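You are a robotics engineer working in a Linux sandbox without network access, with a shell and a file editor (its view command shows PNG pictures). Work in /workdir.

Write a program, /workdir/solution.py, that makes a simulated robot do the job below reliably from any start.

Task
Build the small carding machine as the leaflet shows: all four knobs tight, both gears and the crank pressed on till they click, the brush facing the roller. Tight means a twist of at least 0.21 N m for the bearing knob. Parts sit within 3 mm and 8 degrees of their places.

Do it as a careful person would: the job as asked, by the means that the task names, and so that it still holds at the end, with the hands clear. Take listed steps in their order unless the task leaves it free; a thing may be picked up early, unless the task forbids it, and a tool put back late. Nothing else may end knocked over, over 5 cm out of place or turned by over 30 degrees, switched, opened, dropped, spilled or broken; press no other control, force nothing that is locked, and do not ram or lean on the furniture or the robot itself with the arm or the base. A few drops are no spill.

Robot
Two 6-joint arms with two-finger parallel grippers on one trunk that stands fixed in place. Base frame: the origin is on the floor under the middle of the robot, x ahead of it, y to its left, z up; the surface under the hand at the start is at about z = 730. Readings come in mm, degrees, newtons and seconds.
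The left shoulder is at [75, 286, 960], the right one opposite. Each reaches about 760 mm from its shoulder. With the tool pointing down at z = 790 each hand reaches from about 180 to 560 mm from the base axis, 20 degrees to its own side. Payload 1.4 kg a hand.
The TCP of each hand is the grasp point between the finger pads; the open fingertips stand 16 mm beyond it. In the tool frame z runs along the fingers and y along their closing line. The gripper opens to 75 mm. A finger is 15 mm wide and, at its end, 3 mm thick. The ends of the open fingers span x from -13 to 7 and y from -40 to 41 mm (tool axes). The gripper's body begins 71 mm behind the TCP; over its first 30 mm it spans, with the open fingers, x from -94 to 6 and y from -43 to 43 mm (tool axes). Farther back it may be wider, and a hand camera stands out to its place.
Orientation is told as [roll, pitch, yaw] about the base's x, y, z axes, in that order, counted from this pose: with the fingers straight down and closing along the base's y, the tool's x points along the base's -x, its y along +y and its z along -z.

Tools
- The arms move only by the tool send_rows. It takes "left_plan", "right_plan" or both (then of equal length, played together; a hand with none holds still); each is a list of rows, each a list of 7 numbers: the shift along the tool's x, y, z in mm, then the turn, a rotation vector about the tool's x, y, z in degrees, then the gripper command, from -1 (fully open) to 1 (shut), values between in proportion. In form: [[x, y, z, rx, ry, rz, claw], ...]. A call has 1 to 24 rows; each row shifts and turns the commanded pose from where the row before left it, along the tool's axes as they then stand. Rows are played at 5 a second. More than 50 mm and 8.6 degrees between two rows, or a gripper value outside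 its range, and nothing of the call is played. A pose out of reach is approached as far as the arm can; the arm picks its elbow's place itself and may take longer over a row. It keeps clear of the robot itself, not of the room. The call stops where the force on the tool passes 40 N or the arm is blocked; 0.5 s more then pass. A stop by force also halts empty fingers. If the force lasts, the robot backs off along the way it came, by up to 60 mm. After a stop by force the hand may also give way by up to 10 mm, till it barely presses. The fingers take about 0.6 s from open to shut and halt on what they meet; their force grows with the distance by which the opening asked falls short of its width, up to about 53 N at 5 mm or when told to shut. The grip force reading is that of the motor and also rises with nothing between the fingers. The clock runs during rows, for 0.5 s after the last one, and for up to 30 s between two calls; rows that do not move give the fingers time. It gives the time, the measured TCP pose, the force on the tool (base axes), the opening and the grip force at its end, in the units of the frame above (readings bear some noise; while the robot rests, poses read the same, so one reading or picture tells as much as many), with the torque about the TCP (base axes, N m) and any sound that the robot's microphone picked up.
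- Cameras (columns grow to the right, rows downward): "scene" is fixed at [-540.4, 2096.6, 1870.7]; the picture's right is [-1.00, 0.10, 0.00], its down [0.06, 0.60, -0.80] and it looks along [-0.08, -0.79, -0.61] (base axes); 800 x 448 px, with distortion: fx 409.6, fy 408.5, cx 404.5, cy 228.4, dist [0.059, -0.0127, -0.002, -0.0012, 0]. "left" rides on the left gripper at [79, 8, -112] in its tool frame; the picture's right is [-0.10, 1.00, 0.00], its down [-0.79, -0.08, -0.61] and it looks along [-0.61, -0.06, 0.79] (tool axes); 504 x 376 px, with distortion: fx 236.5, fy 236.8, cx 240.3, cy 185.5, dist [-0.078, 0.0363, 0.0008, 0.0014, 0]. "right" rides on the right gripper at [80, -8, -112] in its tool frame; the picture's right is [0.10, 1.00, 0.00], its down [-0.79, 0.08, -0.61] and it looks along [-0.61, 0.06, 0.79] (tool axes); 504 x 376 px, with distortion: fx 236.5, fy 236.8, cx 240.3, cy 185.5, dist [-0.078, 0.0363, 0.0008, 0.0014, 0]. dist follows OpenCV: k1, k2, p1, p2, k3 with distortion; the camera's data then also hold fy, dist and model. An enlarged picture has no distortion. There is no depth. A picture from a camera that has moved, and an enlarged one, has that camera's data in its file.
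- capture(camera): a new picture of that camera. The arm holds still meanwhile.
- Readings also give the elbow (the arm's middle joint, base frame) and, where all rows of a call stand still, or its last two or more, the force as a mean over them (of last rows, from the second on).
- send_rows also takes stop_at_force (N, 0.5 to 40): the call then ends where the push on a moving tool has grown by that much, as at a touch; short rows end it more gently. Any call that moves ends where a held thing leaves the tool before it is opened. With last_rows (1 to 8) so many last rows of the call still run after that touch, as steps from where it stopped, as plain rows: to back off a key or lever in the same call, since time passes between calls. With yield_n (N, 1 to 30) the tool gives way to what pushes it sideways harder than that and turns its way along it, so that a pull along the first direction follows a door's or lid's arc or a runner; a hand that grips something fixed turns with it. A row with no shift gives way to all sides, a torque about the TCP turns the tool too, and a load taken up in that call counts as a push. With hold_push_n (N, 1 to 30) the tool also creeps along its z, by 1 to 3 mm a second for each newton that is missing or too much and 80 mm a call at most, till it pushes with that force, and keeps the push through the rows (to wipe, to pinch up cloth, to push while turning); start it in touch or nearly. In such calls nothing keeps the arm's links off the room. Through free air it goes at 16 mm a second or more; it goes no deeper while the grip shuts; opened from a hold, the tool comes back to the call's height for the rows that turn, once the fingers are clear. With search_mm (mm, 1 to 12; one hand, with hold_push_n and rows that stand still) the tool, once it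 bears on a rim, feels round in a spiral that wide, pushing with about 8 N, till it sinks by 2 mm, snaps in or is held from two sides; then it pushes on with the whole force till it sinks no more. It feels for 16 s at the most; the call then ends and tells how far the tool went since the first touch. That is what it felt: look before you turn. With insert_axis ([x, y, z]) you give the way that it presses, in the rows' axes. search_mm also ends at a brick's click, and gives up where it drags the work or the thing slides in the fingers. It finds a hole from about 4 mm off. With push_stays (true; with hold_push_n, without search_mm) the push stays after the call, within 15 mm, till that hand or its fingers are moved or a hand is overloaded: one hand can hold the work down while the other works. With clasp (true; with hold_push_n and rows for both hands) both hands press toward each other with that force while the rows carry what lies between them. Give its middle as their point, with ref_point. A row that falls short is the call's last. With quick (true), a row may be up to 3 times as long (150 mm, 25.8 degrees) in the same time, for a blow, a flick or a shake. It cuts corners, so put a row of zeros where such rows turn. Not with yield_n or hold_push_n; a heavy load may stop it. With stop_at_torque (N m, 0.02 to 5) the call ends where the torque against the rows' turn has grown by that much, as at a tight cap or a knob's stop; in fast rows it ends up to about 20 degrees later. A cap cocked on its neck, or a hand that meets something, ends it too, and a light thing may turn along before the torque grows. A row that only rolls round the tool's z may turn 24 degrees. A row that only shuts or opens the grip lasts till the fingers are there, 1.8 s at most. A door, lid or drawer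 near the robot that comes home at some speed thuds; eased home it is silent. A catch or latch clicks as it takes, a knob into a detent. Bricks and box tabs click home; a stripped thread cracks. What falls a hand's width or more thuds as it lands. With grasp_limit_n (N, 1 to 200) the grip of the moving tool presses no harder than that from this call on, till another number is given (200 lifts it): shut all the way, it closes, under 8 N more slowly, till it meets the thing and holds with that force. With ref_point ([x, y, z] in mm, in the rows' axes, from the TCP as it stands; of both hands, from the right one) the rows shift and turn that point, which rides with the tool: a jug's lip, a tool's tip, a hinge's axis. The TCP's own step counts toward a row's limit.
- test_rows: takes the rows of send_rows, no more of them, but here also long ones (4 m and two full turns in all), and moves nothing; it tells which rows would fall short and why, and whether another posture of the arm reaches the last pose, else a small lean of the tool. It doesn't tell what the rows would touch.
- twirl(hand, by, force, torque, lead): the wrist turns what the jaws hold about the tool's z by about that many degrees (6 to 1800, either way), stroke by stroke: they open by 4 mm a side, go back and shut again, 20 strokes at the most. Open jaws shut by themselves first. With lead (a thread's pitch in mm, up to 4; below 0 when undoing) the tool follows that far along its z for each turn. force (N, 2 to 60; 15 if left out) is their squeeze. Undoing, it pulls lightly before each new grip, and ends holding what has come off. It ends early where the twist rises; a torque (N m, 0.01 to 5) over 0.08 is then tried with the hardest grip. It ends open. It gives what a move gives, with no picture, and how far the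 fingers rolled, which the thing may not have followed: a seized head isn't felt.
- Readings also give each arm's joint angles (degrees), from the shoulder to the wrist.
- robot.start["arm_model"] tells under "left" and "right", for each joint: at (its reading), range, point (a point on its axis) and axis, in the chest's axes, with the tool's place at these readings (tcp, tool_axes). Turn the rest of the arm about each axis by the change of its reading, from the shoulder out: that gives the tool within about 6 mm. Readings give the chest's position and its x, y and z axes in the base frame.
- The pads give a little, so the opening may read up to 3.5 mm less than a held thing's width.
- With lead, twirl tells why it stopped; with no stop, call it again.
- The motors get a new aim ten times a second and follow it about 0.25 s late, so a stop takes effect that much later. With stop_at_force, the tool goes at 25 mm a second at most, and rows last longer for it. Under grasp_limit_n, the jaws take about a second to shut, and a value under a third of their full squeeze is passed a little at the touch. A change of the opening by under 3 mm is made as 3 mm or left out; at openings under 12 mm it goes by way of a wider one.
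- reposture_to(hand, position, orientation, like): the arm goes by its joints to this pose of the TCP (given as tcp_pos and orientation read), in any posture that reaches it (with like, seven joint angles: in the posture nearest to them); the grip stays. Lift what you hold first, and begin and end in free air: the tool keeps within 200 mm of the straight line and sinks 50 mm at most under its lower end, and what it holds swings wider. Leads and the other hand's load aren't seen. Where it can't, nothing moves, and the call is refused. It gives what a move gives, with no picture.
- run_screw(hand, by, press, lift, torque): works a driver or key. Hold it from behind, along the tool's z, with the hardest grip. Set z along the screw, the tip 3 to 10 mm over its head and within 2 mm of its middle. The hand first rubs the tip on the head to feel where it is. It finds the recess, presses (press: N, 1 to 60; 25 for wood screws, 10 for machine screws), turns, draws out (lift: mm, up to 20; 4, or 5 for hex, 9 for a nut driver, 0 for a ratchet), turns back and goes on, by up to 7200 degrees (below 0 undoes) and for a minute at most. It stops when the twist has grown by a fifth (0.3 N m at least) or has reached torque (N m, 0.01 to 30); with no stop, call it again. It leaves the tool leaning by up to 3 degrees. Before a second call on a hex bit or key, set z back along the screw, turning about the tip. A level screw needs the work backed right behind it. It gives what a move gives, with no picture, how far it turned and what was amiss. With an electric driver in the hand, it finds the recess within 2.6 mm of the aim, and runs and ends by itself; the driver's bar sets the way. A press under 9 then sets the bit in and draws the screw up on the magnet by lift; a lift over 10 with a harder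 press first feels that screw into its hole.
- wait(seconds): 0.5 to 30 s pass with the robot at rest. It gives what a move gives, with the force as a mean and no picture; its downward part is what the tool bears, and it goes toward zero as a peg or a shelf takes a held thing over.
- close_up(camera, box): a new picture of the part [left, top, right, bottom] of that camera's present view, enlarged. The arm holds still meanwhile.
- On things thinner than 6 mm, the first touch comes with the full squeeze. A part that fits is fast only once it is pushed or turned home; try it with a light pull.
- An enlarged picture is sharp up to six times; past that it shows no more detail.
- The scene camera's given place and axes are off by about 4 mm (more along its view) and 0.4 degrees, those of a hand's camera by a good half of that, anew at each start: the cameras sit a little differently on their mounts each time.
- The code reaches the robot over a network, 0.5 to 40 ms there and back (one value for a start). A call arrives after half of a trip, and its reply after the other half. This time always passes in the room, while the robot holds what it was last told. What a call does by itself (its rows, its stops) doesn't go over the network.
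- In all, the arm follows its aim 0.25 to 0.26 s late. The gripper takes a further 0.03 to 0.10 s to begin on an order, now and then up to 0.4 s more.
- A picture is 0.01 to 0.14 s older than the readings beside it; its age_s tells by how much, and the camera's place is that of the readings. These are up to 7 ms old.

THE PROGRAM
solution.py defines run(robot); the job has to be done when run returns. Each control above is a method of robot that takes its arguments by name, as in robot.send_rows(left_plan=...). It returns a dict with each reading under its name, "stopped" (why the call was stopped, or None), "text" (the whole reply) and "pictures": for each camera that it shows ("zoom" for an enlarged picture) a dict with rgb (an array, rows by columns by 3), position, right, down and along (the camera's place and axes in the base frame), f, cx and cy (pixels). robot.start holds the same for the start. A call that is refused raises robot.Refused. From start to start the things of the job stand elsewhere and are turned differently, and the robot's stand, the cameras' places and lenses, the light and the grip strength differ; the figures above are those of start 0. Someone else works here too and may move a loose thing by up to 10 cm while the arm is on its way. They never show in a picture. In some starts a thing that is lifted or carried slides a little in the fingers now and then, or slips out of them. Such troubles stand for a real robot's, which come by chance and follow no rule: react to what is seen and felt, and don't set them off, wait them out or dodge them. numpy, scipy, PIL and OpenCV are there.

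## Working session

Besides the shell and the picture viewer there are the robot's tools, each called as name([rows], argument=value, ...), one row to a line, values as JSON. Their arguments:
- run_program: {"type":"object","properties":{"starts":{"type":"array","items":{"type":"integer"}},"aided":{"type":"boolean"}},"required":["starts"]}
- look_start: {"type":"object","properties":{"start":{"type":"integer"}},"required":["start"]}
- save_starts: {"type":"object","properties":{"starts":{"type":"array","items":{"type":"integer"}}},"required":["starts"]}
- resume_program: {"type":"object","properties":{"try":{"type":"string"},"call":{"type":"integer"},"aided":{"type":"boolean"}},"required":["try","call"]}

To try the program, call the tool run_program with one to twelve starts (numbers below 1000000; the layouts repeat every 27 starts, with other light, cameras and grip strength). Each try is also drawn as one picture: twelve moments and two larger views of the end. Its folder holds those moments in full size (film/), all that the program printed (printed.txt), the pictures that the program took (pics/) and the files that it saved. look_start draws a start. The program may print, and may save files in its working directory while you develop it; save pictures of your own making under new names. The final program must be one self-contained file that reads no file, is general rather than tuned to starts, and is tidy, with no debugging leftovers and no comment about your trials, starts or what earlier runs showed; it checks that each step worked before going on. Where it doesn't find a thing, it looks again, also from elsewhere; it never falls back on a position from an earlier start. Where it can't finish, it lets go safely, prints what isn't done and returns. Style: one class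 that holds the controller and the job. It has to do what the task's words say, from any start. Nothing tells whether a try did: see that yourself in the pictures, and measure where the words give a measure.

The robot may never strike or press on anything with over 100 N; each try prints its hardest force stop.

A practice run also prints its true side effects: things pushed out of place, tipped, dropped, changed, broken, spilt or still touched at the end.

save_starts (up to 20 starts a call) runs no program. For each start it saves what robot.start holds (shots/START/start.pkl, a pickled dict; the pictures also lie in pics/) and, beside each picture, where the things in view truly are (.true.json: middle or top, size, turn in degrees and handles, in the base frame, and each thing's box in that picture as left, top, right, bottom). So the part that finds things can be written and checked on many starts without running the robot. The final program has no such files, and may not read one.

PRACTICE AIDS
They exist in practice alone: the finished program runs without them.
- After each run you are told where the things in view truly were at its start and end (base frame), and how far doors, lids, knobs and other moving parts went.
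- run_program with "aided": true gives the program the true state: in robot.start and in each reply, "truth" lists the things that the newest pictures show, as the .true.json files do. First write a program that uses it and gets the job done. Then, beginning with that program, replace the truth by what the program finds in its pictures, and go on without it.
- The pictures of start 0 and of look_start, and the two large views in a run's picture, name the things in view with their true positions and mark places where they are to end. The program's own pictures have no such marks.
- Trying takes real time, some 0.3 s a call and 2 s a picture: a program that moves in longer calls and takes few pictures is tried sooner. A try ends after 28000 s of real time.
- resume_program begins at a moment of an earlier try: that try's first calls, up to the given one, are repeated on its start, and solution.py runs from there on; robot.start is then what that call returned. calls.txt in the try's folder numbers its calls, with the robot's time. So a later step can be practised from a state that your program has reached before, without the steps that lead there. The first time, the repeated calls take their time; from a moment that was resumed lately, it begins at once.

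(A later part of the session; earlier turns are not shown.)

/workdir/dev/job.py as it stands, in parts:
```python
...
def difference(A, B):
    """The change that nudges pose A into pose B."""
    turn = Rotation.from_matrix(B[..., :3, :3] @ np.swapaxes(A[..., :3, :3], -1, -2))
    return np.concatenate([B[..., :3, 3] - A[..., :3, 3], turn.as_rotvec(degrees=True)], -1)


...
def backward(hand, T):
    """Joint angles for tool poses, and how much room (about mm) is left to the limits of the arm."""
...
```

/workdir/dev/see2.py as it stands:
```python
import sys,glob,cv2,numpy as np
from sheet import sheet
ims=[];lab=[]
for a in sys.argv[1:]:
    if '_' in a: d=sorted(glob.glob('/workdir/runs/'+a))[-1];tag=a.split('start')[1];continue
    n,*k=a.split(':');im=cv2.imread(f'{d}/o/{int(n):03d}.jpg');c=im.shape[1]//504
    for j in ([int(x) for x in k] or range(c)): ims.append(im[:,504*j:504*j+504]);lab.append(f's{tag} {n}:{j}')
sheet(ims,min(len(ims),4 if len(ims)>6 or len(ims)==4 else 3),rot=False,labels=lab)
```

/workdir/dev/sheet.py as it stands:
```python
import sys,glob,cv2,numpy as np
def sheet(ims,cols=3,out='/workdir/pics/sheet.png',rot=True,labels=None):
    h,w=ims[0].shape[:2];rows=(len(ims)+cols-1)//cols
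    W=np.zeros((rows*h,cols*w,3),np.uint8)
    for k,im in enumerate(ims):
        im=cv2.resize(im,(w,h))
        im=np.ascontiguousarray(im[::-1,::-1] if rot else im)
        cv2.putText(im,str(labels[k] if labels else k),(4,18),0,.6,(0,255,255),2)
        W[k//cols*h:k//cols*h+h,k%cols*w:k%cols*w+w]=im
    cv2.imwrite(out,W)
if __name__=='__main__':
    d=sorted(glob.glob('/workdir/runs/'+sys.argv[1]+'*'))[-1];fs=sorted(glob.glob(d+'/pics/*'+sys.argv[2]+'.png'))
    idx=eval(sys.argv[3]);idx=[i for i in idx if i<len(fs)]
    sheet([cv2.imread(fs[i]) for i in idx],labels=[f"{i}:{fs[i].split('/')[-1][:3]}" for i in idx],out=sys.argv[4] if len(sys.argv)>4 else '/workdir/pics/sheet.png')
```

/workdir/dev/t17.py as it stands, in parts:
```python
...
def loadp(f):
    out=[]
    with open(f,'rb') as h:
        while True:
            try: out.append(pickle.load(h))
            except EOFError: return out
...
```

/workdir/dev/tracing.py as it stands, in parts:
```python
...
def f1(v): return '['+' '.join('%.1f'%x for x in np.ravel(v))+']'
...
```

run_program(starts=[29,46,28,35,38,40,42,48,51,44])

```text
start 29: the program ran to its end; ended at 2542 s after 1657 calls; force stops 0; side effects: none; picture: runs/056_start29/film.png
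truly, at the start (base frame, mm): feed chute middle [499.0, 89.0, 749.0], turned 73.0 degrees; bearing block middle [545.0, 328.0, 747.0], turned 0.0 degrees; bearing cap middle [633.0, -417.0, 746.0], turned 1.0 degrees; brass washer middle [410.0, -120.0, 749.0], turned -90.0 degrees; brass washer middle [410.0, -170.0, 749.0], turned -90.0 degrees; bearing block middle [458.0, 424.0, 739.0], turned -3.0 degrees; bearing cap middle [476.0, -496.0, 739.0], turned -4.0 degrees; brass washer middle [410.0, -220.0, 749.0], turned -90.0 degrees; brass washer middle [410.0, -270.0, 749.0], turned -90.0 degrees; large carding roller middle [617.0, 227.0, 798.0], turned -90.0 degrees; small carding roller middle [624.0, -293.0, 768.0], turned -90.0 degrees; packer brush middle [441.0, -130.0, 768.0], turned -137.0 degrees; batt pick middle [485.0, -25.0, 793.0], turned -90.0 degrees; bearing knob middle [419.0, 225.0, 755.0], turned 32.0 degrees; bearing knob middle [367.0, 150.0, 746.0], turned -74.0 degrees; bearing knob middle [386.0, 38.0, 755.0], turned 87.0 degrees
truly, at the end (base frame, mm): feed chute middle [600.0, 86.0, 797.0], turned 93.0 degrees; bearing block middle [645.0, -34.0, 813.0], turned -87.0 degrees; bearing cap middle [565.0, -37.0, 828.0], turned 93.0 degrees; brass washer middle [571.0, -145.0, 837.0], turned -107.0 degrees; brass washer middle [651.0, -142.0, 837.0], turned -66.0 degrees; bearing block middle [565.0, -37.0, 813.0], turned -87.0 degrees; bearing cap middle [645.0, -34.0, 828.0], turned 93.0 degrees; brass washer middle [641.0, 73.0, 837.0], turned -128.0 degrees; large carding roller middle [595.0, -76.0, 821.0], turned -88.0 degrees; small carding roller middle [598.0, 5.0, 821.0], turned 92.0 degrees; packer brush middle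 [409.0, -397.0, 758.0], turned 53.0 degrees; batt pick middle [485.0, -25.0, 793.0], turned -88.0 degrees; bearing knob middle [571.0, -146.0, 855.0], turned -32.0 degrees; bearing knob middle [561.0, 70.0, 855.0], turned -147.0 degrees; bearing knob middle [651.0, -142.0, 855.0], turned 59.0 degrees; bearing knob middle [641.0, 74.0, 855.0], turned -22.0 degrees
small gear: the left hand is held back
small gear: the left hand is held back
small gear: the left hand is held back
small gear: the left hand is held back
small gear: the left hand is held back
small gear: the left hand is held back
Stopped: the small gear could not be fitted.
Not done: small gear, crank, pick, brush

start 46: the program ran to its end; ended at 2157 s after 1387 calls; force stops 0; side effects: none; picture: runs/056_start46/film.png
truly, at the start (base frame, mm): feed chute middle [435.0, 275.0, 749.0], turned -90.0 degrees; bearing block middle [495.0, 528.0, 747.0], turned 0.0 degrees; bearing cap middle [495.0, -188.0, 746.0], turned 0.0 degrees; brass washer middle [360.0, 80.0, 749.0], turned -90.0 degrees; brass washer middle [360.0, 30.0, 749.0], turned -90.0 degrees; bearing block middle [586.0, 571.0, 747.0], turned 2.0 degrees; bearing cap middle [577.0, -250.0, 746.0], turned 170.0 degrees; brass washer middle [360.0, -20.0, 749.0], turned -90.0 degrees; brass washer middle [360.0, -70.0, 749.0], turned -90.0 degrees; large carding roller middle [567.0, 427.0, 798.0], turned -90.0 degrees; small carding roller middle [574.0, -93.0, 768.0], turned -90.0 degrees; packer brush middle [436.0, 102.0, 756.0], turned 86.0 degrees; batt pick middle [435.0, 175.0, 793.0], turned -90.0 degrees; bearing knob middle [383.0, 458.0, 755.0], turned -79.0 degrees; bearing knob middle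 [475.0, 180.0, 755.0], turned -10.0 degrees; bearing knob middle [474.0, -26.0, 755.0], turned 45.0 degrees
truly, at the end (base frame, mm): feed chute middle [552.0, 292.0, 797.0], turned -89.0 degrees; bearing block middle [594.0, 171.0, 813.0], turned -89.0 degrees; bearing cap middle [594.0, 171.0, 828.0], turned -89.0 degrees; brass washer middle [513.0, 277.0, 837.0], turned -88.0 degrees; brass washer middle [596.0, 63.0, 837.0], turned -54.0 degrees; bearing block middle [513.0, 170.0, 813.0], turned -89.0 degrees; bearing cap middle [514.0, 170.0, 828.0], turned -89.0 degrees; brass washer middle [516.0, 62.0, 837.0], turned -111.0 degrees; brass washer middle [592.0, 278.0, 837.0], turned -82.0 degrees; large carding roller middle [542.0, 130.0, 821.0], turned -89.0 degrees; small carding roller middle [547.0, 211.0, 821.0], turned 91.0 degrees; packer brush middle [354.0, 154.0, 756.0], turned 87.0 degrees; batt pick middle [435.0, 175.0, 793.0], turned -88.0 degrees; bearing knob middle [596.0, 63.0, 855.0], turned -120.0 degrees; bearing knob middle [592.0, 279.0, 855.0], turned -50.0 degrees; bearing knob middle [512.0, 277.0, 855.0], turned 43.0 degrees
small gear: there is no clear way for the right arm
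small gear: the frame cannot be held down
small gear: the frame cannot be held down
small gear: the frame cannot be held down
small gear: the frame cannot be held down
small gear: the frame cannot be held down
Stopped: the small gear could not be fitted.
Not done: small gear, crank, pick, brush

start 28: the program ran to its end; ended at 1925 s after 1302 calls; force stops 0; side effects: none; picture: runs/056_start28/film.png
truly, at the start (base frame, mm): feed chute middle [361.0, 179.0, 749.0], turned 0.0 degrees; bearing block middle [395.0, 478.0, 747.0], turned 0.0 degrees; bearing cap middle [395.0, -238.0, 746.0], turned 0.0 degrees; brass washer middle [260.0, 30.0, 749.0], turned -90.0 degrees; brass washer middle [260.0, -20.0, 749.0], turned -90.0 degrees; bearing block middle [384.0, 559.0, 747.0], turned -2.0 degrees; bearing cap middle [395.0, -286.0, 746.0], turned 0.0 degrees; brass washer middle [260.0, -70.0, 749.0], turned -90.0 degrees; brass washer middle [260.0, -120.0, 749.0], turned -90.0 degrees; large carding roller middle [467.0, 377.0, 798.0], turned -90.0 degrees; small carding roller middle [474.0, -143.0, 768.0], turned -90.0 degrees; packer brush middle [332.0, 46.0, 756.0], turned 37.0 degrees; batt pick middle [335.0, 125.0, 793.0], turned -90.0 degrees; bearing knob middle [251.0, 392.0, 755.0], turned 120.0 degrees; bearing knob middle [252.0, 323.0, 755.0], turned 139.0 degrees; bearing knob middle [395.0, 245.0, 755.0], turned -97.0 degrees
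truly, at the end (base frame, mm): feed chute middle [485.0, 228.0, 797.0], turned 90.0 degrees; bearing block middle [445.0, 105.0, 813.0], turned -90.0 degrees; bearing cap middle [445.0, 105.0, 828.0], turned 90.0 degrees; brass washer middle [526.0, 213.0, 837.0], turned 91.0 degrees; brass washer middle [446.0, 213.0, 837.0], turned 101.0 degrees; bearing block middle [525.0, 105.0, 813.0], turned -90.0 degrees; bearing cap middle [525.0, 105.0, 828.0], turned 90.0 degrees; brass washer middle [445.0, -3.0, 837.0], turned -92.0 degrees; brass washer middle [525.0, -3.0, 837.0], turned 9.0 degrees; large carding roller middle [472.0, 64.0, 821.0], turned -90.0 degrees; small carding roller middle [479.0, 146.0, 821.0], turned -90.0 degrees; packer brush middle [485.0, -13.0, 813.0], turned -90.0 degrees; batt pick middle [527.0, 277.0, 815.0], turned -61.0 degrees; bearing knob middle [525.0, -3.0, 855.0], turned -38.0 degrees; bearing knob middle [445.0, 213.0, 855.0], turned -95.0 degrees; bearing knob middle [525.0, 213.0, 855.0], turned -107.0 degrees
The carding machine is built.

start 35: the program ran to its end; ended at 2483 s after 1558 calls; force stops 0; side effects: none; picture: runs/056_start35/film.png
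truly, at the start (base frame, mm): feed chute middle [485.0, 75.0, 749.0], turned -90.0 degrees; bearing block middle [545.0, 328.0, 747.0], turned 0.0 degrees; bearing cap middle [545.0, -388.0, 746.0], turned 0.0 degrees; brass washer middle [410.0, -120.0, 749.0], turned -90.0 degrees; brass washer middle [410.0, -170.0, 749.0], turned -90.0 degrees; bearing block middle [625.0, 401.0, 747.0], turned -160.0 degrees; bearing cap middle [545.0, -436.0, 746.0], turned 0.0 degrees; brass washer middle [410.0, -220.0, 749.0], turned -90.0 degrees; brass washer middle [410.0, -270.0, 749.0], turned -90.0 degrees; large carding roller middle [617.0, 227.0, 798.0], turned -90.0 degrees; small carding roller middle [624.0, -293.0, 768.0], turned -90.0 degrees; packer brush middle [543.0, -115.0, 758.0], turned 14.0 degrees; batt pick middle [485.0, -25.0, 793.0], turned -90.0 degrees; bearing knob middle [513.0, 273.0, 755.0], turned 83.0 degrees; bearing knob middle [428.0, 244.0, 755.0], turned -142.0 degrees; bearing knob middle [379.0, 171.0, 755.0], turned 145.0 degrees
truly, at the end (base frame, mm): feed chute middle [602.0, 91.0, 797.0], turned -87.0 degrees; bearing block middle [647.0, -29.0, 813.0], turned -87.0 degrees; bearing cap middle [647.0, -29.0, 828.0], turned 93.0 degrees; brass washer middle [642.0, 79.0, 837.0], turned -108.0 degrees; bearing block middle [567.0, -33.0, 813.0], turned 93.0 degrees; bearing cap middle [567.0, -33.0, 828.0], turned 93.0 degrees; brass washer middle [573.0, -141.0, 837.0], turned 63.0 degrees; large carding roller middle [597.0, -72.0, 821.0], turned -87.0 degrees; small carding roller middle [599.0, 10.0, 821.0], turned 93.0 degrees; packer brush middle [408.0, -9.0, 758.0], turned 65.0 degrees; batt pick middle [485.0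, -25.0, 793.0], turned -90.0 degrees; bearing knob middle [573.0, -141.0, 855.0], turned 132.0 degrees; bearing knob middle [562.0, 75.0, 855.0], turned 145.0 degrees; bearing knob middle [653.0, -137.0, 855.0], turned 83.0 degrees; bearing knob middle [642.0, 79.0, 855.0], turned -19.0 degrees; large yellow gear middle [547.0, 7.0, 821.0], turned 93.0 degrees
small gear: the left hand is held back
small gear: the left hand is held back
small gear: the left hand is held back
small gear: the left hand is held back
small gear: the left hand is held back
small gear: the left hand is held back
Stopped: the small gear could not be fitted.
Not done: small gear, crank, pick, brush

start 38: the program ran to its end; ended at 2064 s after 1350 calls; force stops 1, the hardest at 40 N; side effects: none; picture: runs/056_start38/film.png
truly, at the start (base frame, mm): feed chute middle [335.0, 75.0, 749.0], turned -90.0 degrees; bearing block middle [395.0, 328.0, 747.0], turned 0.0 degrees; bearing cap middle [395.0, -388.0, 746.0], turned 0.0 degrees; brass washer middle [260.0, -120.0, 749.0], turned -90.0 degrees; brass washer middle [260.0, -170.0, 749.0], turned -90.0 degrees; bearing block middle [395.0, 376.0, 747.0], turned 0.0 degrees; bearing cap middle [418.0, -428.0, 746.0], turned -4.0 degrees; brass washer middle [260.0, -220.0, 749.0], turned -90.0 degrees; brass washer middle [260.0, -270.0, 749.0], turned -90.0 degrees; large carding roller middle [467.0, 228.0, 798.0], turned -90.0 degrees; small carding roller middle [474.0, -292.0, 768.0], turned -90.0 degrees; packer brush middle [336.0, -145.0, 773.0], turned 89.0 degrees; batt pick middle [335.0, -25.0, 793.0], turned -90.0 degrees; bearing knob middle [217.0, 115.0, 746.0], turned -77.0 degrees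; bearing knob middle [265.0, 251.0, 755.0], turned -97.0 degrees; bearing knob middle [364.0, 188.0, 755.0], turned 150.0 degrees
truly, at the end (base frame, mm): feed chute middle [489.0, 79.0, 797.0], turned -90.0 degrees; bearing block middle [449.0, -44.0, 813.0], turned -90.0 degrees; bearing cap middle [530.0, -44.0, 828.0], turned 90.0 degrees; brass washer middle [528.0, 64.0, 837.0], turned -100.0 degrees; brass washer middle [448.0, 64.0, 837.0], turned -91.0 degrees; bearing block middle [529.0, -44.0, 813.0], turned -90.0 degrees; bearing cap middle [449.0, -44.0, 828.0], turned 90.0 degrees; brass washer middle [530.0, -151.0, 837.0], turned -150.0 degrees; brass washer middle [450.0, -151.0, 837.0], turned 151.0 degrees; large carding roller middle [477.0, -84.0, 821.0], turned -90.0 degrees; small carding roller middle [483.0, -3.0, 821.0], turned -90.0 degrees; packer brush middle [490.0, -162.0, 813.0], turned -90.0 degrees; batt pick middle [530.0, 129.0, 815.0], turned -59.0 degrees; bearing knob middle [530.0, -151.0, 855.0], turned -163.0 degrees; bearing knob middle [529.0, 65.0, 855.0], turned -61.0 degrees; bearing knob middle [449.0, 65.0, 855.0], turned 155.0 degrees
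crank: the right hand is held back
crank: the crank is not where it was
crank: stopped in row 13 (right hand): the held thing left the tool
brush: the right hand is held back
The carding machine is built.

start 40: the program ran to its end; ended at 2228 s after 1542 calls; force stops 0; side effects: none; picture: runs/056_start40/film.png
truly, at the start (base frame, mm): feed chute middle [435.0, 175.0, 749.0], turned -90.0 degrees; bearing block middle [495.0, 428.0, 747.0], turned 0.0 degrees; bearing cap middle [534.0, -262.0, 746.0], turned 5.0 degrees; brass washer middle [360.0, -20.0, 749.0], turned -90.0 degrees; brass washer middle [360.0, -70.0, 749.0], turned -90.0 degrees; bearing block middle [495.0, 476.0, 747.0], turned 0.0 degrees; bearing cap middle [544.0, -347.0, 746.0], turned 1.0 degrees; brass washer middle [360.0, -120.0, 749.0], turned -90.0 degrees; brass washer middle [360.0, -170.0, 749.0], turned -90.0 degrees; large carding roller middle [567.0, 328.0, 798.0], turned -90.0 degrees; small carding roller middle [574.0, -192.0, 768.0], turned -90.0 degrees; packer brush middle [449.0, 6.0, 763.0], turned 126.0 degrees; batt pick middle [435.0, 75.0, 793.0], turned -90.0 degrees; bearing knob middle [498.0, -93.0, 755.0], turned 91.0 degrees; bearing knob middle [379.0, 296.0, 755.0], turned -139.0 degrees; bearing knob middle [474.0, -163.0, 755.0], turned 177.0 degrees
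truly, at the end (base frame, mm): feed chute middle [558.0, 187.0, 797.0], turned 90.0 degrees; bearing block middle [597.0, 65.0, 813.0], turned -90.0 degrees; bearing cap middle [597.0, 65.0, 828.0], turned 89.0 degrees; brass washer middle [597.0, 173.0, 837.0], turned 150.0 degrees; brass washer middle [517.0, 174.0, 837.0], turned 105.0 degrees; bearing block middle [516.0, 66.0, 813.0], turned -91.0 degrees; bearing cap middle [516.0, 66.0, 828.0], turned 89.0 degrees; brass washer middle [595.0, -43.0, 837.0], turned -109.0 degrees; brass washer middle [515.0, -42.0, 837.0], turned -89.0 degrees; large carding roller middle [544.0, 25.0, 821.0], turned -91.0 degrees; small carding roller middle [551.0, 106.0, 821.0], turned 90.0 degrees; packer brush middle [555.0, -53.0, 813.0], turned -91.0 degrees; batt pick middle [599.0, 236.0, 815.0], turned -61.0 degrees; bearing knob middle [595.0, -43.0, 855.0], turned 98.0 degrees; bearing knob middle [517.0, 173.0, 855.0], turned 34.0 degrees; bearing knob middle [515.0, -43.0, 855.0], turned 116.0 degrees
far cap: the left hand is held back
The carding machine is built.

start 42: the program ran to its end; ended at 1999 s after 1319 calls; force stops 2, the hardest at 40 N; side effects: none; picture: runs/056_start42/film.png
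truly, at the start (base frame, mm): feed chute middle [385.0, 75.0, 749.0], turned -90.0 degrees; bearing block middle [445.0, 328.0, 747.0], turned 0.0 degrees; bearing cap middle [445.0, -388.0, 746.0], turned 0.0 degrees; brass washer middle [310.0, -120.0, 749.0], turned -90.0 degrees; brass washer middle [310.0, -170.0, 749.0], turned -90.0 degrees; bearing block middle [445.0, 376.0, 747.0], turned 0.0 degrees; bearing cap middle [480.0, -490.0, 739.0], turned 2.0 degrees; brass washer middle [310.0, -220.0, 749.0], turned -90.0 degrees; brass washer middle [310.0, -270.0, 749.0], turned -90.0 degrees; large carding roller middle [517.0, 228.0, 798.0], turned -90.0 degrees; small carding roller middle [524.0, -292.0, 768.0], turned -90.0 degrees; packer brush middle [337.0, -40.0, 756.0], turned 178.0 degrees; batt pick middle [385.0, -25.0, 793.0], turned -90.0 degrees; bearing knob middle [304.0, 150.0, 755.0], turned -156.0 degrees; bearing knob middle [276.0, 243.0, 755.0], turned -127.0 degrees; bearing knob middle [445.0, -169.0, 755.0], turned 157.0 degrees
truly, at the end (base frame, mm): feed chute middle [537.0, 77.0, 797.0], turned -90.0 degrees; bearing block middle [496.0, -46.0, 813.0], turned -90.0 degrees; bearing cap middle [496.0, -46.0, 828.0], turned 90.0 degrees; brass washer middle [576.0, 62.0, 837.0], turned -83.0 degrees; brass washer middle [497.0, 63.0, 837.0], turned -105.0 degrees; bearing block middle [576.0, -46.0, 813.0], turned -90.0 degrees; bearing cap middle [576.0, -46.0, 828.0], turned 90.0 degrees; brass washer middle [497.0, -153.0, 837.0], turned -130.0 degrees; brass washer middle [575.0, -153.0, 837.0], turned 69.0 degrees; large carding roller middle [523.0, -86.0, 821.0], turned -91.0 degrees; small carding roller middle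 [530.0, -5.0, 821.0], turned -90.0 degrees; packer brush middle [338.0, -40.0, 756.0], turned 178.0 degrees; batt pick middle [386.0, -25.0, 793.0], turned -90.0 degrees; bearing knob middle [497.0, 63.0, 855.0], turned -120.0 degrees; bearing knob middle [577.0, 63.0, 855.0], turned -99.0 degrees; bearing knob middle [576.0, -153.0, 855.0], turned 124.0 degrees
far block: stopped in row 3 (left hand): the force on the tool passed its limit at 40 N (the readings are from after the stop)
far block: stopped in row 2 (left hand): the force on the tool passed its limit at 40 N (the readings are from after the stop)
far left knob: the grip on the knob missed
crank: the crank is not seen in its place
crank: there is no room for both hands to press
crank: there is no room for both hands to press
crank: there is no room for both hands to press
crank: there is no room for both hands to press
crank: there is no room for both hands to press
Stopped: the crank could not be fitted.
Not done: crank, pick, brush

start 48: the program ran to its end; ended at 508 s after 340 calls; force stops 0; side effects: none; picture: runs/056_start48/film.png
truly, at the start (base frame, mm): feed chute middle [401.0, 259.0, 749.0], turned -1.0 degrees; bearing block middle [445.0, 478.0, 747.0], turned 0.0 degrees; bearing cap middle [445.0, -238.0, 746.0], turned 0.0 degrees; brass washer middle [310.0, 30.0, 749.0], turned -90.0 degrees; brass washer middle [310.0, -20.0, 749.0], turned -90.0 degrees; bearing block middle [477.0, 519.0, 747.0], turned -178.0 degrees; bearing cap middle [445.0, -286.0, 746.0], turned 0.0 degrees; brass washer middle [310.0, -70.0, 749.0], turned -90.0 degrees; brass washer middle [310.0, -120.0, 749.0], turned -90.0 degrees; large carding roller middle [517.0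, 378.0, 798.0], turned -90.0 degrees; small carding roller middle [524.0, -142.0, 768.0], turned -90.0 degrees; packer brush middle [378.0, 23.0, 777.0], turned -18.0 degrees; batt pick middle [385.0, 125.0, 793.0], turned -90.0 degrees; bearing knob middle [293.0, 387.0, 755.0], turned -11.0 degrees; bearing knob middle [434.0, -70.0, 755.0], turned -58.0 degrees; bearing knob middle [263.0, -43.0, 746.0], turned 178.0 degrees
truly, at the end (base frame, mm): feed chute middle [535.0, 227.0, 797.0], turned 90.0 degrees; bearing block middle [494.0, 106.0, 813.0], turned -90.0 degrees; bearing cap middle [445.0, -238.0, 746.0], turned 0.0 degrees; brass washer middle [310.0, 30.0, 749.0], turned -90.0 degrees; brass washer middle [310.0, -20.0, 749.0], turned -90.0 degrees; bearing block middle [575.0, 105.0, 813.0], turned 90.0 degrees; bearing cap middle [445.0, -286.0, 746.0], turned 0.0 degrees; brass washer middle [310.0, -70.0, 749.0], turned -90.0 degrees; brass washer middle [310.0, -120.0, 749.0], turned -90.0 degrees; large carding roller middle [522.0, 65.0, 821.0], turned -90.0 degrees; small carding roller middle [528.0, 146.0, 821.0], turned 89.0 degrees; packer brush middle [370.0, 31.0, 763.0], turned 15.0 degrees; batt pick middle [385.0, 125.0, 793.0], turned -90.0 degrees; bearing knob middle [293.0, 387.0, 755.0], turned -11.0 degrees; bearing knob middle [434.0, -70.0, 755.0], turned -58.0 degrees; bearing knob middle [263.0, -43.0, 746.0], turned 178.0 degrees
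near block: the block is not where it was
far cap: the place of the far cap is out of reach
far cap: the place of the far cap is out of reach
far cap: the place of the far cap is out of reach
far cap: the place of the far cap is out of reach
far cap: the place of the far cap is out of reach
far cap: the place of the far cap is out of reach
Stopped: the far cap could not be fitted.
Not done: far cap, near cap, far left washer, near left washer, far right washer, near right washer, far left knob, far right knob, near left knob, near right knob, large gear, small gear, crank, pick, brush

start 51: the program ran to its end; ended at 2263 s after 1507 calls; force stops 0; side effects: none; picture: runs/056_start51/film.png
truly, at the start (base frame, mm): feed chute middle [435.0, 125.0, 749.0], turned -90.0 degrees; bearing block middle [495.0, 378.0, 747.0], turned 0.0 degrees; bearing cap middle [566.0, -313.0, 746.0], turned -174.0 degrees; brass washer middle [360.0, -70.0, 749.0], turned -90.0 degrees; brass washer middle [360.0, -120.0, 749.0], turned -90.0 degrees; bearing block middle [495.0, 426.0, 747.0], turned 0.0 degrees; bearing cap middle [495.0, -386.0, 746.0], turned 0.0 degrees; brass washer middle [360.0, -170.0, 749.0], turned -90.0 degrees; brass washer middle [360.0, -220.0, 749.0], turned -90.0 degrees; large carding roller middle [567.0, 277.0, 798.0], turned -90.0 degrees; small carding roller middle [574.0, -243.0, 768.0], turned -90.0 degrees; packer brush middle [485.0, -55.0, 756.0], turned -121.0 degrees; batt pick middle [435.0, 25.0, 793.0], turned -90.0 degrees; bearing knob middle [349.0, 137.0, 755.0], turned -2.0 degrees; bearing knob middle [490.0, -13.0, 755.0], turned 40.0 degrees; bearing knob middle [337.0, 230.0, 755.0],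 turned -22.0 degrees
truly, at the end (base frame, mm): feed chute middle [553.0, 138.0, 797.0], turned -90.0 degrees; bearing block middle [513.0, 16.0, 813.0], turned -90.0 degrees; bearing cap middle [513.0, 16.0, 828.0], turned -90.0 degrees; brass washer middle [593.0, 124.0, 837.0], turned -111.0 degrees; brass washer middle [513.0, 124.0, 837.0], turned -91.0 degrees; bearing block middle [594.0, 16.0, 813.0], turned -90.0 degrees; bearing cap middle [594.0, 16.0, 828.0], turned 90.0 degrees; brass washer middle [594.0, -91.0, 837.0], turned -109.0 degrees; brass washer middle [513.0, -92.0, 837.0], turned 30.0 degrees; large carding roller middle [541.0, -24.0, 821.0], turned -90.0 degrees; small carding roller middle [547.0, 56.0, 821.0], turned 90.0 degrees; packer brush middle [554.0, -103.0, 813.0], turned -90.0 degrees; batt pick middle [594.0, 188.0, 815.0], turned -59.0 degrees; bearing knob middle [594.0, -92.0, 855.0], turned -66.0 degrees; bearing knob middle [593.0, 124.0, 855.0], turned 28.0 degrees; bearing knob middle [513.0, 124.0, 855.0], turned -8.0 degrees
feed chute: the chute is not where it was
The carding machine is built.

start 44: the program ran to its end; ended at 475 s after 321 calls; force stops 0; side effects: none; picture: runs/056_start44/film.png
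truly, at the start (base frame, mm): feed chute middle [414.0, 220.0, 749.0], turned -52.0 degrees; bearing block middle [534.0, 583.0, 739.0], turned 176.0 degrees; bearing cap middle [494.0, -334.0, 739.0], turned 0.0 degrees; brass washer middle [310.0, 30.0, 749.0], turned -90.0 degrees; brass washer middle [310.0, -20.0, 749.0], turned -90.0 degrees; bearing block middle [445.0, 526.0, 747.0], turned 0.0 degrees; bearing cap middle [439.0, -210.0, 746.0], turned -5.0 degrees; brass washer middle [310.0, -70.0, 749.0], turned -90.0 degrees; brass washer middle [310.0, -120.0, 749.0], turned -90.0 degrees; large carding roller middle [517.0, 377.0, 798.0], turned -90.0 degrees; small carding roller middle [524.0, -143.0, 768.0], turned -90.0 degrees; packer brush middle [421.0, -43.0, 756.0], turned -53.0 degrees; batt pick middle [385.0, 125.0, 793.0], turned -90.0 degrees; bearing knob middle [306.0, 180.0, 755.0], turned 42.0 degrees; bearing knob middle [449.0, 107.0, 755.0], turned -148.0 degrees; bearing knob middle [373.0, 67.0, 755.0], turned 88.0 degrees
truly, at the end (base frame, mm): feed chute middle [535.0, 227.0, 797.0], turned -90.0 degrees; bearing block middle [494.0, 105.0, 813.0], turned 90.0 degrees; bearing cap middle [494.0, -334.0, 739.0], turned 0.0 degrees; brass washer middle [310.0, 30.0, 749.0], turned -90.0 degrees; brass washer middle [310.0, -20.0, 749.0], turned -90.0 degrees; bearing block middle [576.0, 106.0, 813.0], turned -90.0 degrees; bearing cap middle [439.0, -210.0, 746.0], turned -5.0 degrees; brass washer middle [310.0, -70.0, 749.0], turned -90.0 degrees; brass washer middle [310.0, -120.0, 749.0], turned -90.0 degrees; large carding roller middle [522.0, 65.0, 821.0], turned -90.0 degrees; small carding roller middle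 [529.0, 146.0, 821.0], turned 90.0 degrees; packer brush middle [421.0, -43.0, 756.0], turned -53.0 degrees; batt pick middle [385.0, 125.0, 793.0], turned -90.0 degrees; bearing knob middle [306.0, 180.0, 755.0], turned 42.0 degrees; bearing knob middle [449.0, 107.0, 755.0], turned -148.0 degrees; bearing knob middle [373.0, 67.0, 755.0], turned 88.0 degrees
far cap: the place of the far cap is out of reach
far cap: the place of the far cap is out of reach
far cap: the place of the far cap is out of reach
far cap: the place of the far cap is out of reach
far cap: the place of the far cap is out of reach
far cap: the place of the far cap is out of reach
Stopped: the far cap could not be fitted.
Not done: far cap, near cap, far left washer, near left washer, far right washer, near right washer, far left knob, far right knob, near left knob, near right knob, large gear, small gear, crank, pick, brush
```

```bash
cd /workdir; for d in runs/056_start*; do echo $d $(grep " real " $d/log.txt | tail -1) $(stat -c '%y' $d/cp_feed_chute.pkl $d/cp_last.pkl | cut -c12-19); done; cat dev/lg.sh; cat dev/t8.py | head -30
```

```text
runs/056_start28 1302 1925 real 1961 {'close_up': 168, 'send_rows': 1214} 07:22:35 07:52:06
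runs/056_start29 1657 2542 real 2579 {'close_up': 191, 'send_rows': 1670} 07:22:05 08:02:11
runs/056_start35 1558 2483 real 2493 {'close_up': 187, 'send_rows': 1568} 07:22:14 08:00:33
runs/056_start38 1350 2064 real 2202 {'close_up': 178, 'send_rows': 1353} 07:22:14 07:55:42
runs/056_start40 1542 2228 real 2281 {'close_up': 188, 'send_rows': 1408} 07:22:23 07:57:12
runs/056_start42 1319 1999 real 2097 {'close_up': 164, 'send_rows': 1262} 07:22:22 07:54:10
runs/056_start44 321 475 real 664 {'close_up': 64, 'send_rows': 186} 07:22:24 07:30:18
runs/056_start46 1387 2157 real 2188 {'close_up': 165, 'send_rows': 1343} 07:22:35 07:55:53
runs/056_start48 340 508 real 690 {'close_up': 67, 'send_rows': 192} 07:22:58 07:30:30
runs/056_start51 1507 2263 real 2311 {'close_up': 192, 'send_rows': 1425} 07:22:58 07:57:31
#!/bin/bash
d=$(ls -d /workdir/runs/$1*|tail -1); grep -v "settle\|fingers\|CHECKPOINT" $d/log.txt | sed -E 's/ cam (\[[^]]*\] ?)+//; s/  +\|/ |/g' | cut -c1-${2:-170}
from tracing import *
import glob
def off(f):
    b,x=load(glob.glob('/workdir/runs/'+f)[0]);fresh=leaflet()
    for a,c in zip(fresh,b.seats): a.part=c.part
    b.seats=fresh;defaults(b);return b
if __name__=='__main__':
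  b=off('044*/cp_crank.pkl')
  for k in (17,18,19):
    place=b.seats[k];thing=b.named(place.kind)[0]
    ends=b.end_costs(thing,place);st=b.start_costs(thing);g=GRIPS[place.kind]
    for h in SIDE: print(place.name,h,np.isfinite(ends[h]).sum(),ends[h].min().round(1),np.isfinite(st[h]).sum())
    for i in range(3):
        r=b.plan(thing,st,ends);print('%.1f'%r[0].cost,*['%s w%.0f at%s z%s'%(h.hand,h.width,f1(h.tool[:3,3]),f1(h.tool[:3,2])) for h in r])
```

```bash
cd /workdir; n=$(grep -n "CHECKPOINT small gear$" runs/056_start29/log.txt | cut -d: -f1); sed -n "$n,+75p" runs/056_start29/log.txt | cut -c1-230
```

```text
1477  2241  CHECKPOINT small gear
1477  2241  offset short [69.4] entry 24 aside [161.9]
1477  2241  plan small gear 2.0 right at[-6.4 0.0 7.7] z[0.6 0.0 -0.8]
1477  2241  > grasp small gear
1479  2244   fingers right 53 -> 53.3
1482  2250   settle right 1 miss [1.1 -0.6 2.8]
1483  2250   look#257 r cam [0.2 0.6 0.1] | frame 0.87/155  | small gear 0.85/69 [-1.9 0.1 0.2 0.0 -0.2 -0.1]
1487  2254   settle right 4 miss [-0.6 0.2 -0.3]
1488  2254   look#258 r cam [-0.1 -0.4 -0.1] | frame 0.82/65  | small gear 0.71/68 [-0.4 -0.0 -0.1 0.0 -0.3 -0.3]
1489  2254   settle right 1 miss [-0.5 0.0 -0.7]
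1490  2256   fingers right 0 -> 39.2
1492  2258   look#259 r cam [-0.2 0.5 0.1] | frame 0.89/94  | small gear 0.71/59 [0.2 -0.1 -0.4 -0.1 0.6 -0.1]
1492  2258  plan small gear 1.2 right at[-6.6 0.1 6.6] z[0.6 -0.0 -0.8]
1492  2258  > engage small gear small gear
1499  2267   look#260 lr cam [0.7 1.2 -0.1] [-0.9 0.3 0.1] | frame 0.81/157  | small gear 0.74/53 [-0.2 -0.0 0.5 0.0 0.5 0.0]
1501  2269   settle right 2 miss [-0.4 -0.1 0.9]
1503  2269   look#261 lr cam [-0.4 -0.4 -0.3] [0.0 0.1 0.1] | frame 0.77/156  | small gear 0.65/61 [0.6 0.0 -0.9 0.1 0.5 0.1]
1507  2273   settle right 4 miss [-0.3 -0.6 -0.3]
1509  2279   stir 1.5 [-1.5 0.5 -0.7 0.9 1.6 1.5] -> [3.3 -0.7 0.7 -0.0 -0.4 -0.5]
1512  2280   look#262 lr cam [0.1 -0.1 -0.1] [-0.4 0.3 -0.4] | frame 0.77/186  | small gear 0.59/59 [0.1 -0.0 0.0 -0.0 -0.3 -0.0]
1512  2280   offset short [14.1] entry 24 aside [0.5]
1514  2286  stir 1.2 [0.5 -0.4 0.2 -0.1 0.0 -0.5] -> [5.3 0.2 0.5 -0.2 -0.3 -0.6]
1514  2286  > release small gear frame
1515  2287   fingers right 53 -> 53.3
1516  2288  > review small gear small gear
1518  2288   look#263 lr cam [0.1 0.0 0.0] [-0.1 0.6 -0.8] | frame 0.76/241  | small gear 0.59/59 [0.0 0.0 0.0 0.0 0.0 0.0]
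1518  2288  offset short [4.6] entry 24 aside [1.0]
1518  2288  > press small gear small gear
1521  2295   fingers right 12 -> 12.2
1525  2301   look#264 r cam [-0.2 -1.0 -0.7] | frame 0.81/237  | small gear 0.48/40 [0.5 -0.0 -0.1 0.0 0.1 0.7]
1526  2303   fingers left 12 -> 11.8
1529  2309   look#265 l cam [-1.1 -1.2 -0.3] | frame 0.88/127  | small gear 0.47/29 [0.0 0.1 0.0 0.0 -0.1 0.1]
1533  2312   settle right 4 miss [-0.7 0.6 -0.2]
1535  2314   TROUBLE the left hand is held back
1535  2314   CHECKPOINT t1
1535  2314  > recover
1539  2324   > find_frame
1541  2327    look#266 l cam [-0.3 1.5 -0.3] | frame 0.84/225  | small gear 0.69/31 [0.3 0.1 -0.0 -0.0 0.2 -0.3]
1543  2330    look#267 r cam [0.0 -0.2 -0.3] | frame 0.88/285  | small gear 0.83/36 [0.1 -0.0 0.0 -0.0 0.1 0.1]
1543  2330    frame at [-29.8 9.2 0.0 -0.0 -0.2 2.6]
1543  2330  real 2442 {'close_up': 185, 'send_rows': 1582}
1543  2330  CHECKPOINT small gear again
1543  2330  offset short [3.6] entry 24 aside [0.8]
1543  2330  > press small gear small gear
1545  2339   fingers right 12 -> 12.2
1548  2343   look#268 r cam [0.0 -1.3 -0.1] | frame 0.59/206  | small gear 0.65/46 [0.5 0.1 -0.2 0.0 0.5 0.2]
1549  2344   fingers left 12 -> 11.8
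1552  2351   look#269 l cam [0.0 -0.5 0.6] | frame 0.82/65  | small gear 0.71/42 [0.1 0.1 -0.0 0.0 -0.1 -0.0]
1556  2355   settle right 4 miss [0.0 0.1 0.9]
1559  2358   TROUBLE the left hand is held back
1559  2358   CHECKPOINT t2
1559  2358  > recover
1563  2368   > find_frame
1565  2371    look#270 l cam [-0.4 1.3 -0.5] | frame 0.85/228  | small gear 0.65/33 [0.2 0.0 0.0 -0.1 0.3 -0.4]
1567  2374    look#271 r cam [-0.3 -0.3 -0.5] | frame 0.89/288  | small gear 0.86/36 [0.0 0.0 0.0 0.0 -0.0 0.1]
1567  2374    frame at [-29.8 9.3 -0.0 -0.0 -0.2 2.6]
1567  2374  real 2472 {'close_up': 186, 'send_rows': 1601}
1567  2374  CHECKPOINT small gear again
1567  2374  offset short [2.8] entry 24 aside [0.7]
1567  2374  > press small gear small gear
1569  2384   fingers right 12 -> 12.2
1572  2387   look#272 r cam [-0.1 0.2 0.1] | frame 0.81/226  | small gear 0.75/41 [0.0 0.0 0.0 -0.0 -0.1 -0.1]
1573  2389   fingers left 12 -> 11.8
1576  2394   look#273 l cam [-0.2 -0.6 0.2] | frame 0.87/145  | small gear 0.60/23 [-0.0 0.1 0.0 -0.0 -0.0 0.0]
1583  2400   settle right 7 miss [-0.6 -0.0 0.4]
1585  2402   TROUBLE the left hand is held back
1585  2402   CHECKPOINT t3
1585  2402  > recover
1589  2412   > find_frame
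1591  2415    look#274 l cam [-0.4 1.3 -0.4] | frame 0.88/226  | small gear 0.62/31 [0.1 0.1 -0.1 -0.0 0.0 -0.4]
1593  2418    look#275 r cam [-0.3 0.2 -0.5] | frame 0.88/282  | small gear 0.82/34 [0.0 0.0 0.0 0.0 0.1 -0.0]
1593  2418    frame at [-29.8 9.3 -0.0 -0.0 -0.2 2.6]
1593  2418  real 2503 {'close_up': 188, 'send_rows': 1622}
1593  2418  CHECKPOINT small gear again
1593  2418  offset short [2.6] entry 24 aside [0.6]
1593  2418  > press small gear small gear
```

```bash
cd /workdir/dev; export PYTHONPATH=/workdir/dev:$PYTHONPATH; cat t17.py | head -30; cat > /tmp/a1.py <<'EOF'
from t8 import *
from t17 import loadp
import sys
P=loadp('/workdir/runs/%s/plays.pkl'%sys.argv[1]);a,b=int(sys.argv[2]),int(sys.argv[3])
for p in P:
    if a<=p['n']<=b:
        h=p['hand'];qa,room=backward(h,p['aims'][-1])
        print(p['n'],h,p['stack'][:4],'aim',f1(p['aims'][-1][:3,3]),'got',f1(difference(p['aims'][-1],p['pose'])),'q',f1(p['q']),'dq',f1(qa-p['q']),'sag',f1(p['sag']),'F',f1(p['F']),p['ok'])
EOF
python3 /tmp/a1.py 056_start29 1526 1536; python3 /tmp/a1.py 056_start29 1549 1559; n=$(grep -n "TROUBLE" ../runs/056_start35/log.txt | head -1| cut -d: -f1); sed -n "$((n-12)),+13p" ../runs/056_start35/log.txt | cut -c1-200
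```

```text
from job import *
import pickle,glob,sys
np.set_printoptions(precision=2,suppress=True,linewidth=170)
def loadp(f):
    out=[]
    with open(f,'rb') as h:
        while True:
            try: out.append(pickle.load(h))
            except EOFError: return out
if __name__=='__main__':
  for f in sorted(glob.glob('/workdir/runs/052*/plays.pkl')):
    P=loadp(f);print(f,len(P))
    for hand in SIDE:
        R=[]
        for p in P:
            if p['hand']!=hand or not p['ok']: continue
            if any(x in p['stack'] for x in ('stir','drag','bear')): continue
            qa=backward(hand,p['aims'])[0]
            R.append((qa[-1]-p['q'],p['q']-p['q0'],weight_torques(hand,p['q']),qa[-1]-qa[max(-4,-len(qa))],backward(hand,p['pose'])[0]-p['q'],p['stack'][0],p['load']))
        e,dq,g,da,km=[np.array([r[k] for r in R]) for k in range(5)]
        print(hand,len(R),'kin mismatch',km.mean(0),km.std(0))
        for j in range(6):
            m=(np.abs(dq[:,j])>0.3)&(np.sign(dq[:,j])==np.sign(da[:,j]))
            A=np.c_[np.ones(m.sum()),g[m,j],np.sign(dq[m,j])]
            c=np.linalg.lstsq(A,e[m,j],rcond=None)[0]
            print('  j',j,m.sum(),'raw %.2f'%e[m,j].std(),'coef',c,'res %.2f'%(e[m,j]-A@c).std(),'g range',g[:,j].min().round(2),g[:,j].max().round(2))
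1526 left ['fingers', 'fingers', 'ready', 'press'] aim [274.5 315.8 1015.0] got [-4.3 -3.5 9.9 2.6 2.6 0.8] q [-1.0 -15.6 106.9 74.8 93.3 1.3] dq [-3.1 -1.8 3.8 -4.6 -3.6 -3.1] sag [0.0 0.0 0.0 0.0 0.0 0.0] F [0.3 -0.1 -0.5] True
1527 left ['follow', 'go_to', 'press', 'f'] aim [485.4 -85.9 845.1] got [-6.3 8.0 -14.1 2.3 2.5 0.7] q [53.4 48.3 102.8 -35.0 140.6 39.0] dq [-0.1 -0.0 -0.5 -3.9 -0.4 -1.5] sag [0.0 0.0 0.0 0.0 0.0 0.0] F [0.2 0.8 0.6] True
1528 left ['trace', 'trace', 'glide', 'go_to'] aim [502.3 -86.7 828.1] got [-10.3 11.3 -15.0 2.4 2.7 0.8] q [51.9 52.1 100.5 -36.9 139.4 38.2] dq [-0.2 0.6 -1.9 -3.5 -0.7 -1.6] sag [0.0 0.0 0.0 0.0 0.0 0.0] F [-0.9 1.0 0.3] True
1530 right ['trace', 'trace', 'glide', 'settle'] aim [569.0 -148.4 891.7] got [-1.0 0.7 -0.8 0.2 0.4 1.0] q [13.5 49.6 55.3 52.6 72.6 -29.1] dq [0.1 -0.4 0.6 -0.8 0.7 0.8] sag [0.0 0.0 0.0 0.0 0.0 0.0] F [-5.2 -0.6 -0.8] True
1531 right ['trace', 'trace', 'glide', 'settle'] aim [569.7 -149.0 888.7] got [0.3 -0.9 1.6 0.2 0.2 1.0] q [13.3 49.4 55.7 51.8 73.0 -28.7] dq [0.3 -0.5 1.4 -1.4 0.8 1.1] sag [0.0 -0.3 0.6 -0.7 0.5 0.7] F [7.1 1.1 0.4] True
1532 right ['trace', 'trace', 'glide', 'settle'] aim [568.9 -147.9 885.4] got [-0.7 0.3 0.5 0.2 0.5 1.2] q [13.6 49.4 56.8 50.9 73.1 -28.4] dq [0.2 -0.6 1.3 -1.4 0.8 1.1] sag [0.2 -0.5 1.0 -1.0 0.7 1.0] F [3.5 1.3 1.0] True
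1533 right ['trace', 'trace', 'glide', 'settle'] aim [569.4 -148.6 885.3] got [-1.1 0.7 0.1 0.3 0.6 1.5] q [13.6 49.4 56.8 50.9 73.1 -28.4] dq [0.1 -0.8 1.6 -1.7 1.0 1.3] sag [0.1 -0.6 1.3 -1.3 0.8 1.1] F [1.7 -0.3 -0.1] True
1534 left ['trace', 'trace', 'glide', 'settle'] aim [511.7 -84.9 828.2] got [-9.5 10.4 -14.1 2.1 2.5 0.9] q [50.9 52.8 99.1 -37.0 138.5 37.5] dq [-0.2 0.6 -2.0 -2.9 -0.7 -1.5] sag [0.0 0.0 0.0 0.0 0.0 0.0] F [-2.5 2.4 1.5] True
1535 left ['ease', 'settle', 'settle', 'press'] aim [502.2 -74.5 814.1] got [-7.4 8.7 -14.2 2.2 2.2 0.8] q [51.0 53.0 99.8 -34.0 139.1 38.6] dq [-0.1 -0.2 -0.8 -2.9 -0.6 -1.1] sag [0.0 0.0 0.0 0.0 0.0 0.0] F [1.3 -0.7 -0.6] True
1536 left ['trace', 'trace', 'glide', 'go_to'] aim [441.8 -67.3 818.3] got [-8.4 9.6 -15.1 2.4 2.6 0.7] q [56.8 45.7 109.4 -27.4 144.1 45.4] dq [-0.2 -0.3 -0.5 -4.3 -0.3 -2.1] sag [0.0 0.0 0.0 0.0 0.0 0.0] F [0.6 -2.2 -2.2] True
1549 left ['fingers', 'fingers', 'ready', 'press'] aim [274.6 315.0 1014.7] got [-5.7 -3.1 8.0 2.2 2.7 1.2] q [-1.4 -15.9 107.6 74.4 92.7 1.2] dq [-2.6 -1.5 3.1 -4.2 -3.2 -3.1] sag [0.0 0.0 0.0 0.0 0.0 0.0] F [1.1 -0.6 0.9] True
1550 left ['follow', 'go_to', 'press', 'f'] aim [480.2 -78.4 847.7] got [-5.8 7.1 -13.7 2.3 2.5 0.9] q [57.7 64.4 100.1 -65.7 137.0 -94.7] dq [-0.3 0.4 -1.7 -3.1 -1.1 -1.4] sag [0.0 0.0 0.0 0.0 0.0 0.0] F [-0.1 1.4 1.2] True
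1551 left ['trace', 'trace', 'glide', 'go_to'] aim [501.4 -83.3 824.7] got [-7.8 9.3 -14.3 2.1 2.3 1.1] q [55.9 70.6 93.3 -65.7 135.4 -95.1] dq [-0.4 0.4 -2.5 -2.0 -1.3 -1.3] sag [0.0 0.0 0.0 0.0 0.0 0.0] F [-0.5 1.1 1.4] True
1553 right ['trace', 'trace', 'glide', 'settle'] aim [569.3 -152.3 890.4] got [1.0 1.8 4.1 0.3 -0.1 1.1] q [7.2 54.3 49.3 61.3 47.3 -62.7] dq [-0.0 -1.3 3.3 -2.7 0.5 1.3] sag [0.0 0.0 0.0 0.0 0.0 0.0] F [-0.1 0.3 0.8] True
1554 right ['trace', 'trace', 'glide', 'settle'] aim [568.4 -153.7 886.6] got [0.0 2.2 -0.2 0.1 0.5 1.4] q [7.3 54.1 51.4 59.7 47.7 -62.1] dq [-0.2 -2.0 3.6 -3.3 0.5 1.6] sag [-0.0 -0.9 1.9 -1.5 0.4 0.9] F [-0.5 -0.4 0.7] True
1555 right ['trace', 'trace', 'glide', 'settle'] aim [568.8 -154.5 883.7] got [0.3 3.3 1.7 0.2 0.5 1.2] q [7.2 53.2 53.5 57.5 47.7 -61.2] dq [-0.2 -1.7 3.5 -3.1 0.6 1.2] sag [-0.1 -1.6 3.2 -2.9 0.5 1.4] F [2.5 0.4 1.8] True
1556 right ['trace', 'trace', 'glide', 'settle'] aim [569.0 -155.4 883.5] got [0.4 3.1 1.8 0.3 0.5 1.1] q [7.1 53.1 53.7 57.3 47.7 -61.2] dq [-0.2 -1.7 3.4 -3.0 0.6 1.0] sag [-0.2 -1.7 3.3 -2.9 0.5 1.2] F [2.2 0.6 0.4] True
1557 left ['trace', 'trace', 'glide', 'settle'] aim [509.4 -82.1 824.0] got [-8.1 8.6 -13.3 2.0 2.0 0.8] q [55.0 71.0 92.1 -65.4 134.5 -95.3] dq [-0.3 0.5 -2.6 -1.2 -1.0 -0.8] sag [0.0 0.0 0.0 0.0 0.0 0.0] F [-1.3 1.2 1.7] True
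1558 left ['trace', 'trace', 'glide', 'settle'] aim [513.8 -88.3 834.5] got [-7.9 11.0 -17.7 2.5 2.8 0.9] q [54.8 71.1 91.0 -65.8 133.8 -95.6] dq [-0.2 0.6 -3.3 -1.9 -1.0 -1.2] sag [0.2 0.0 -1.2 -1.3 -0.4 -0.6] F [-0.5 1.2 0.2] True
1559 left ['ease', 'settle', 'settle', 'press'] aim [505.9 -77.3 816.8] got [-5.7 5.9 -6.7 0.3 1.1 0.4] q [55.0 70.7 93.0 -65.7 134.4 -94.4] dq [-0.2 0.5 -2.0 -0.1 -0.6 -1.2] sag [0.0 0.0 0.0 0.0 0.0 0.0] F [2.2 -2.3 0.2] True
1415  2220  stir 1.2 [0.8 0.1 0.0 0.0 0.3 0.1] -> [4.4 0.2 0.4 -0.3 -0.4 -0.6]
1415  2220  > release small gear frame
1416  2221   fingers right 53 -> 53.4
1417  2222  > review small gear small gear
1419  2222   look#256 lr cam [0.1 0.0 -0.1] [-0.3 1.7 -1.3] | frame 0.66/241  | small gear 0.62/62 [0.0 0.0 0.0 0.0 0.0 0.0]
1419  2222  offset short [5.4] entry 24 aside [0.4]
1419  2222  > press small gear small gear
1422  2229   fingers right 12 -> 12.5
1426  2235   look#257 r cam [-0.2 -1.6 -0.2] | frame 0.73/182  | small gear 0.74/34 [-0.3 0.1 0.1 0.0 0.1 0.2]
1427  2237   fingers left 12 -> 11.6
1430  2244   look#258 l cam [-1.1 -0.9 -1.1] | frame 0.72/70  | small gear 0.88/46 [0.1 0.1 -0.0 -0.0 0.0 -0.2]
1433  2246   settle right 3 miss [-0.3 0.5 -0.4]
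1437  2250   TROUBLE the left hand is held back
1437  2250   CHECKPOINT t1
```

```bash
cd /workdir; python3 dev/see2.py 056_start29 264 265 269 273
```

```text
(no output)
```

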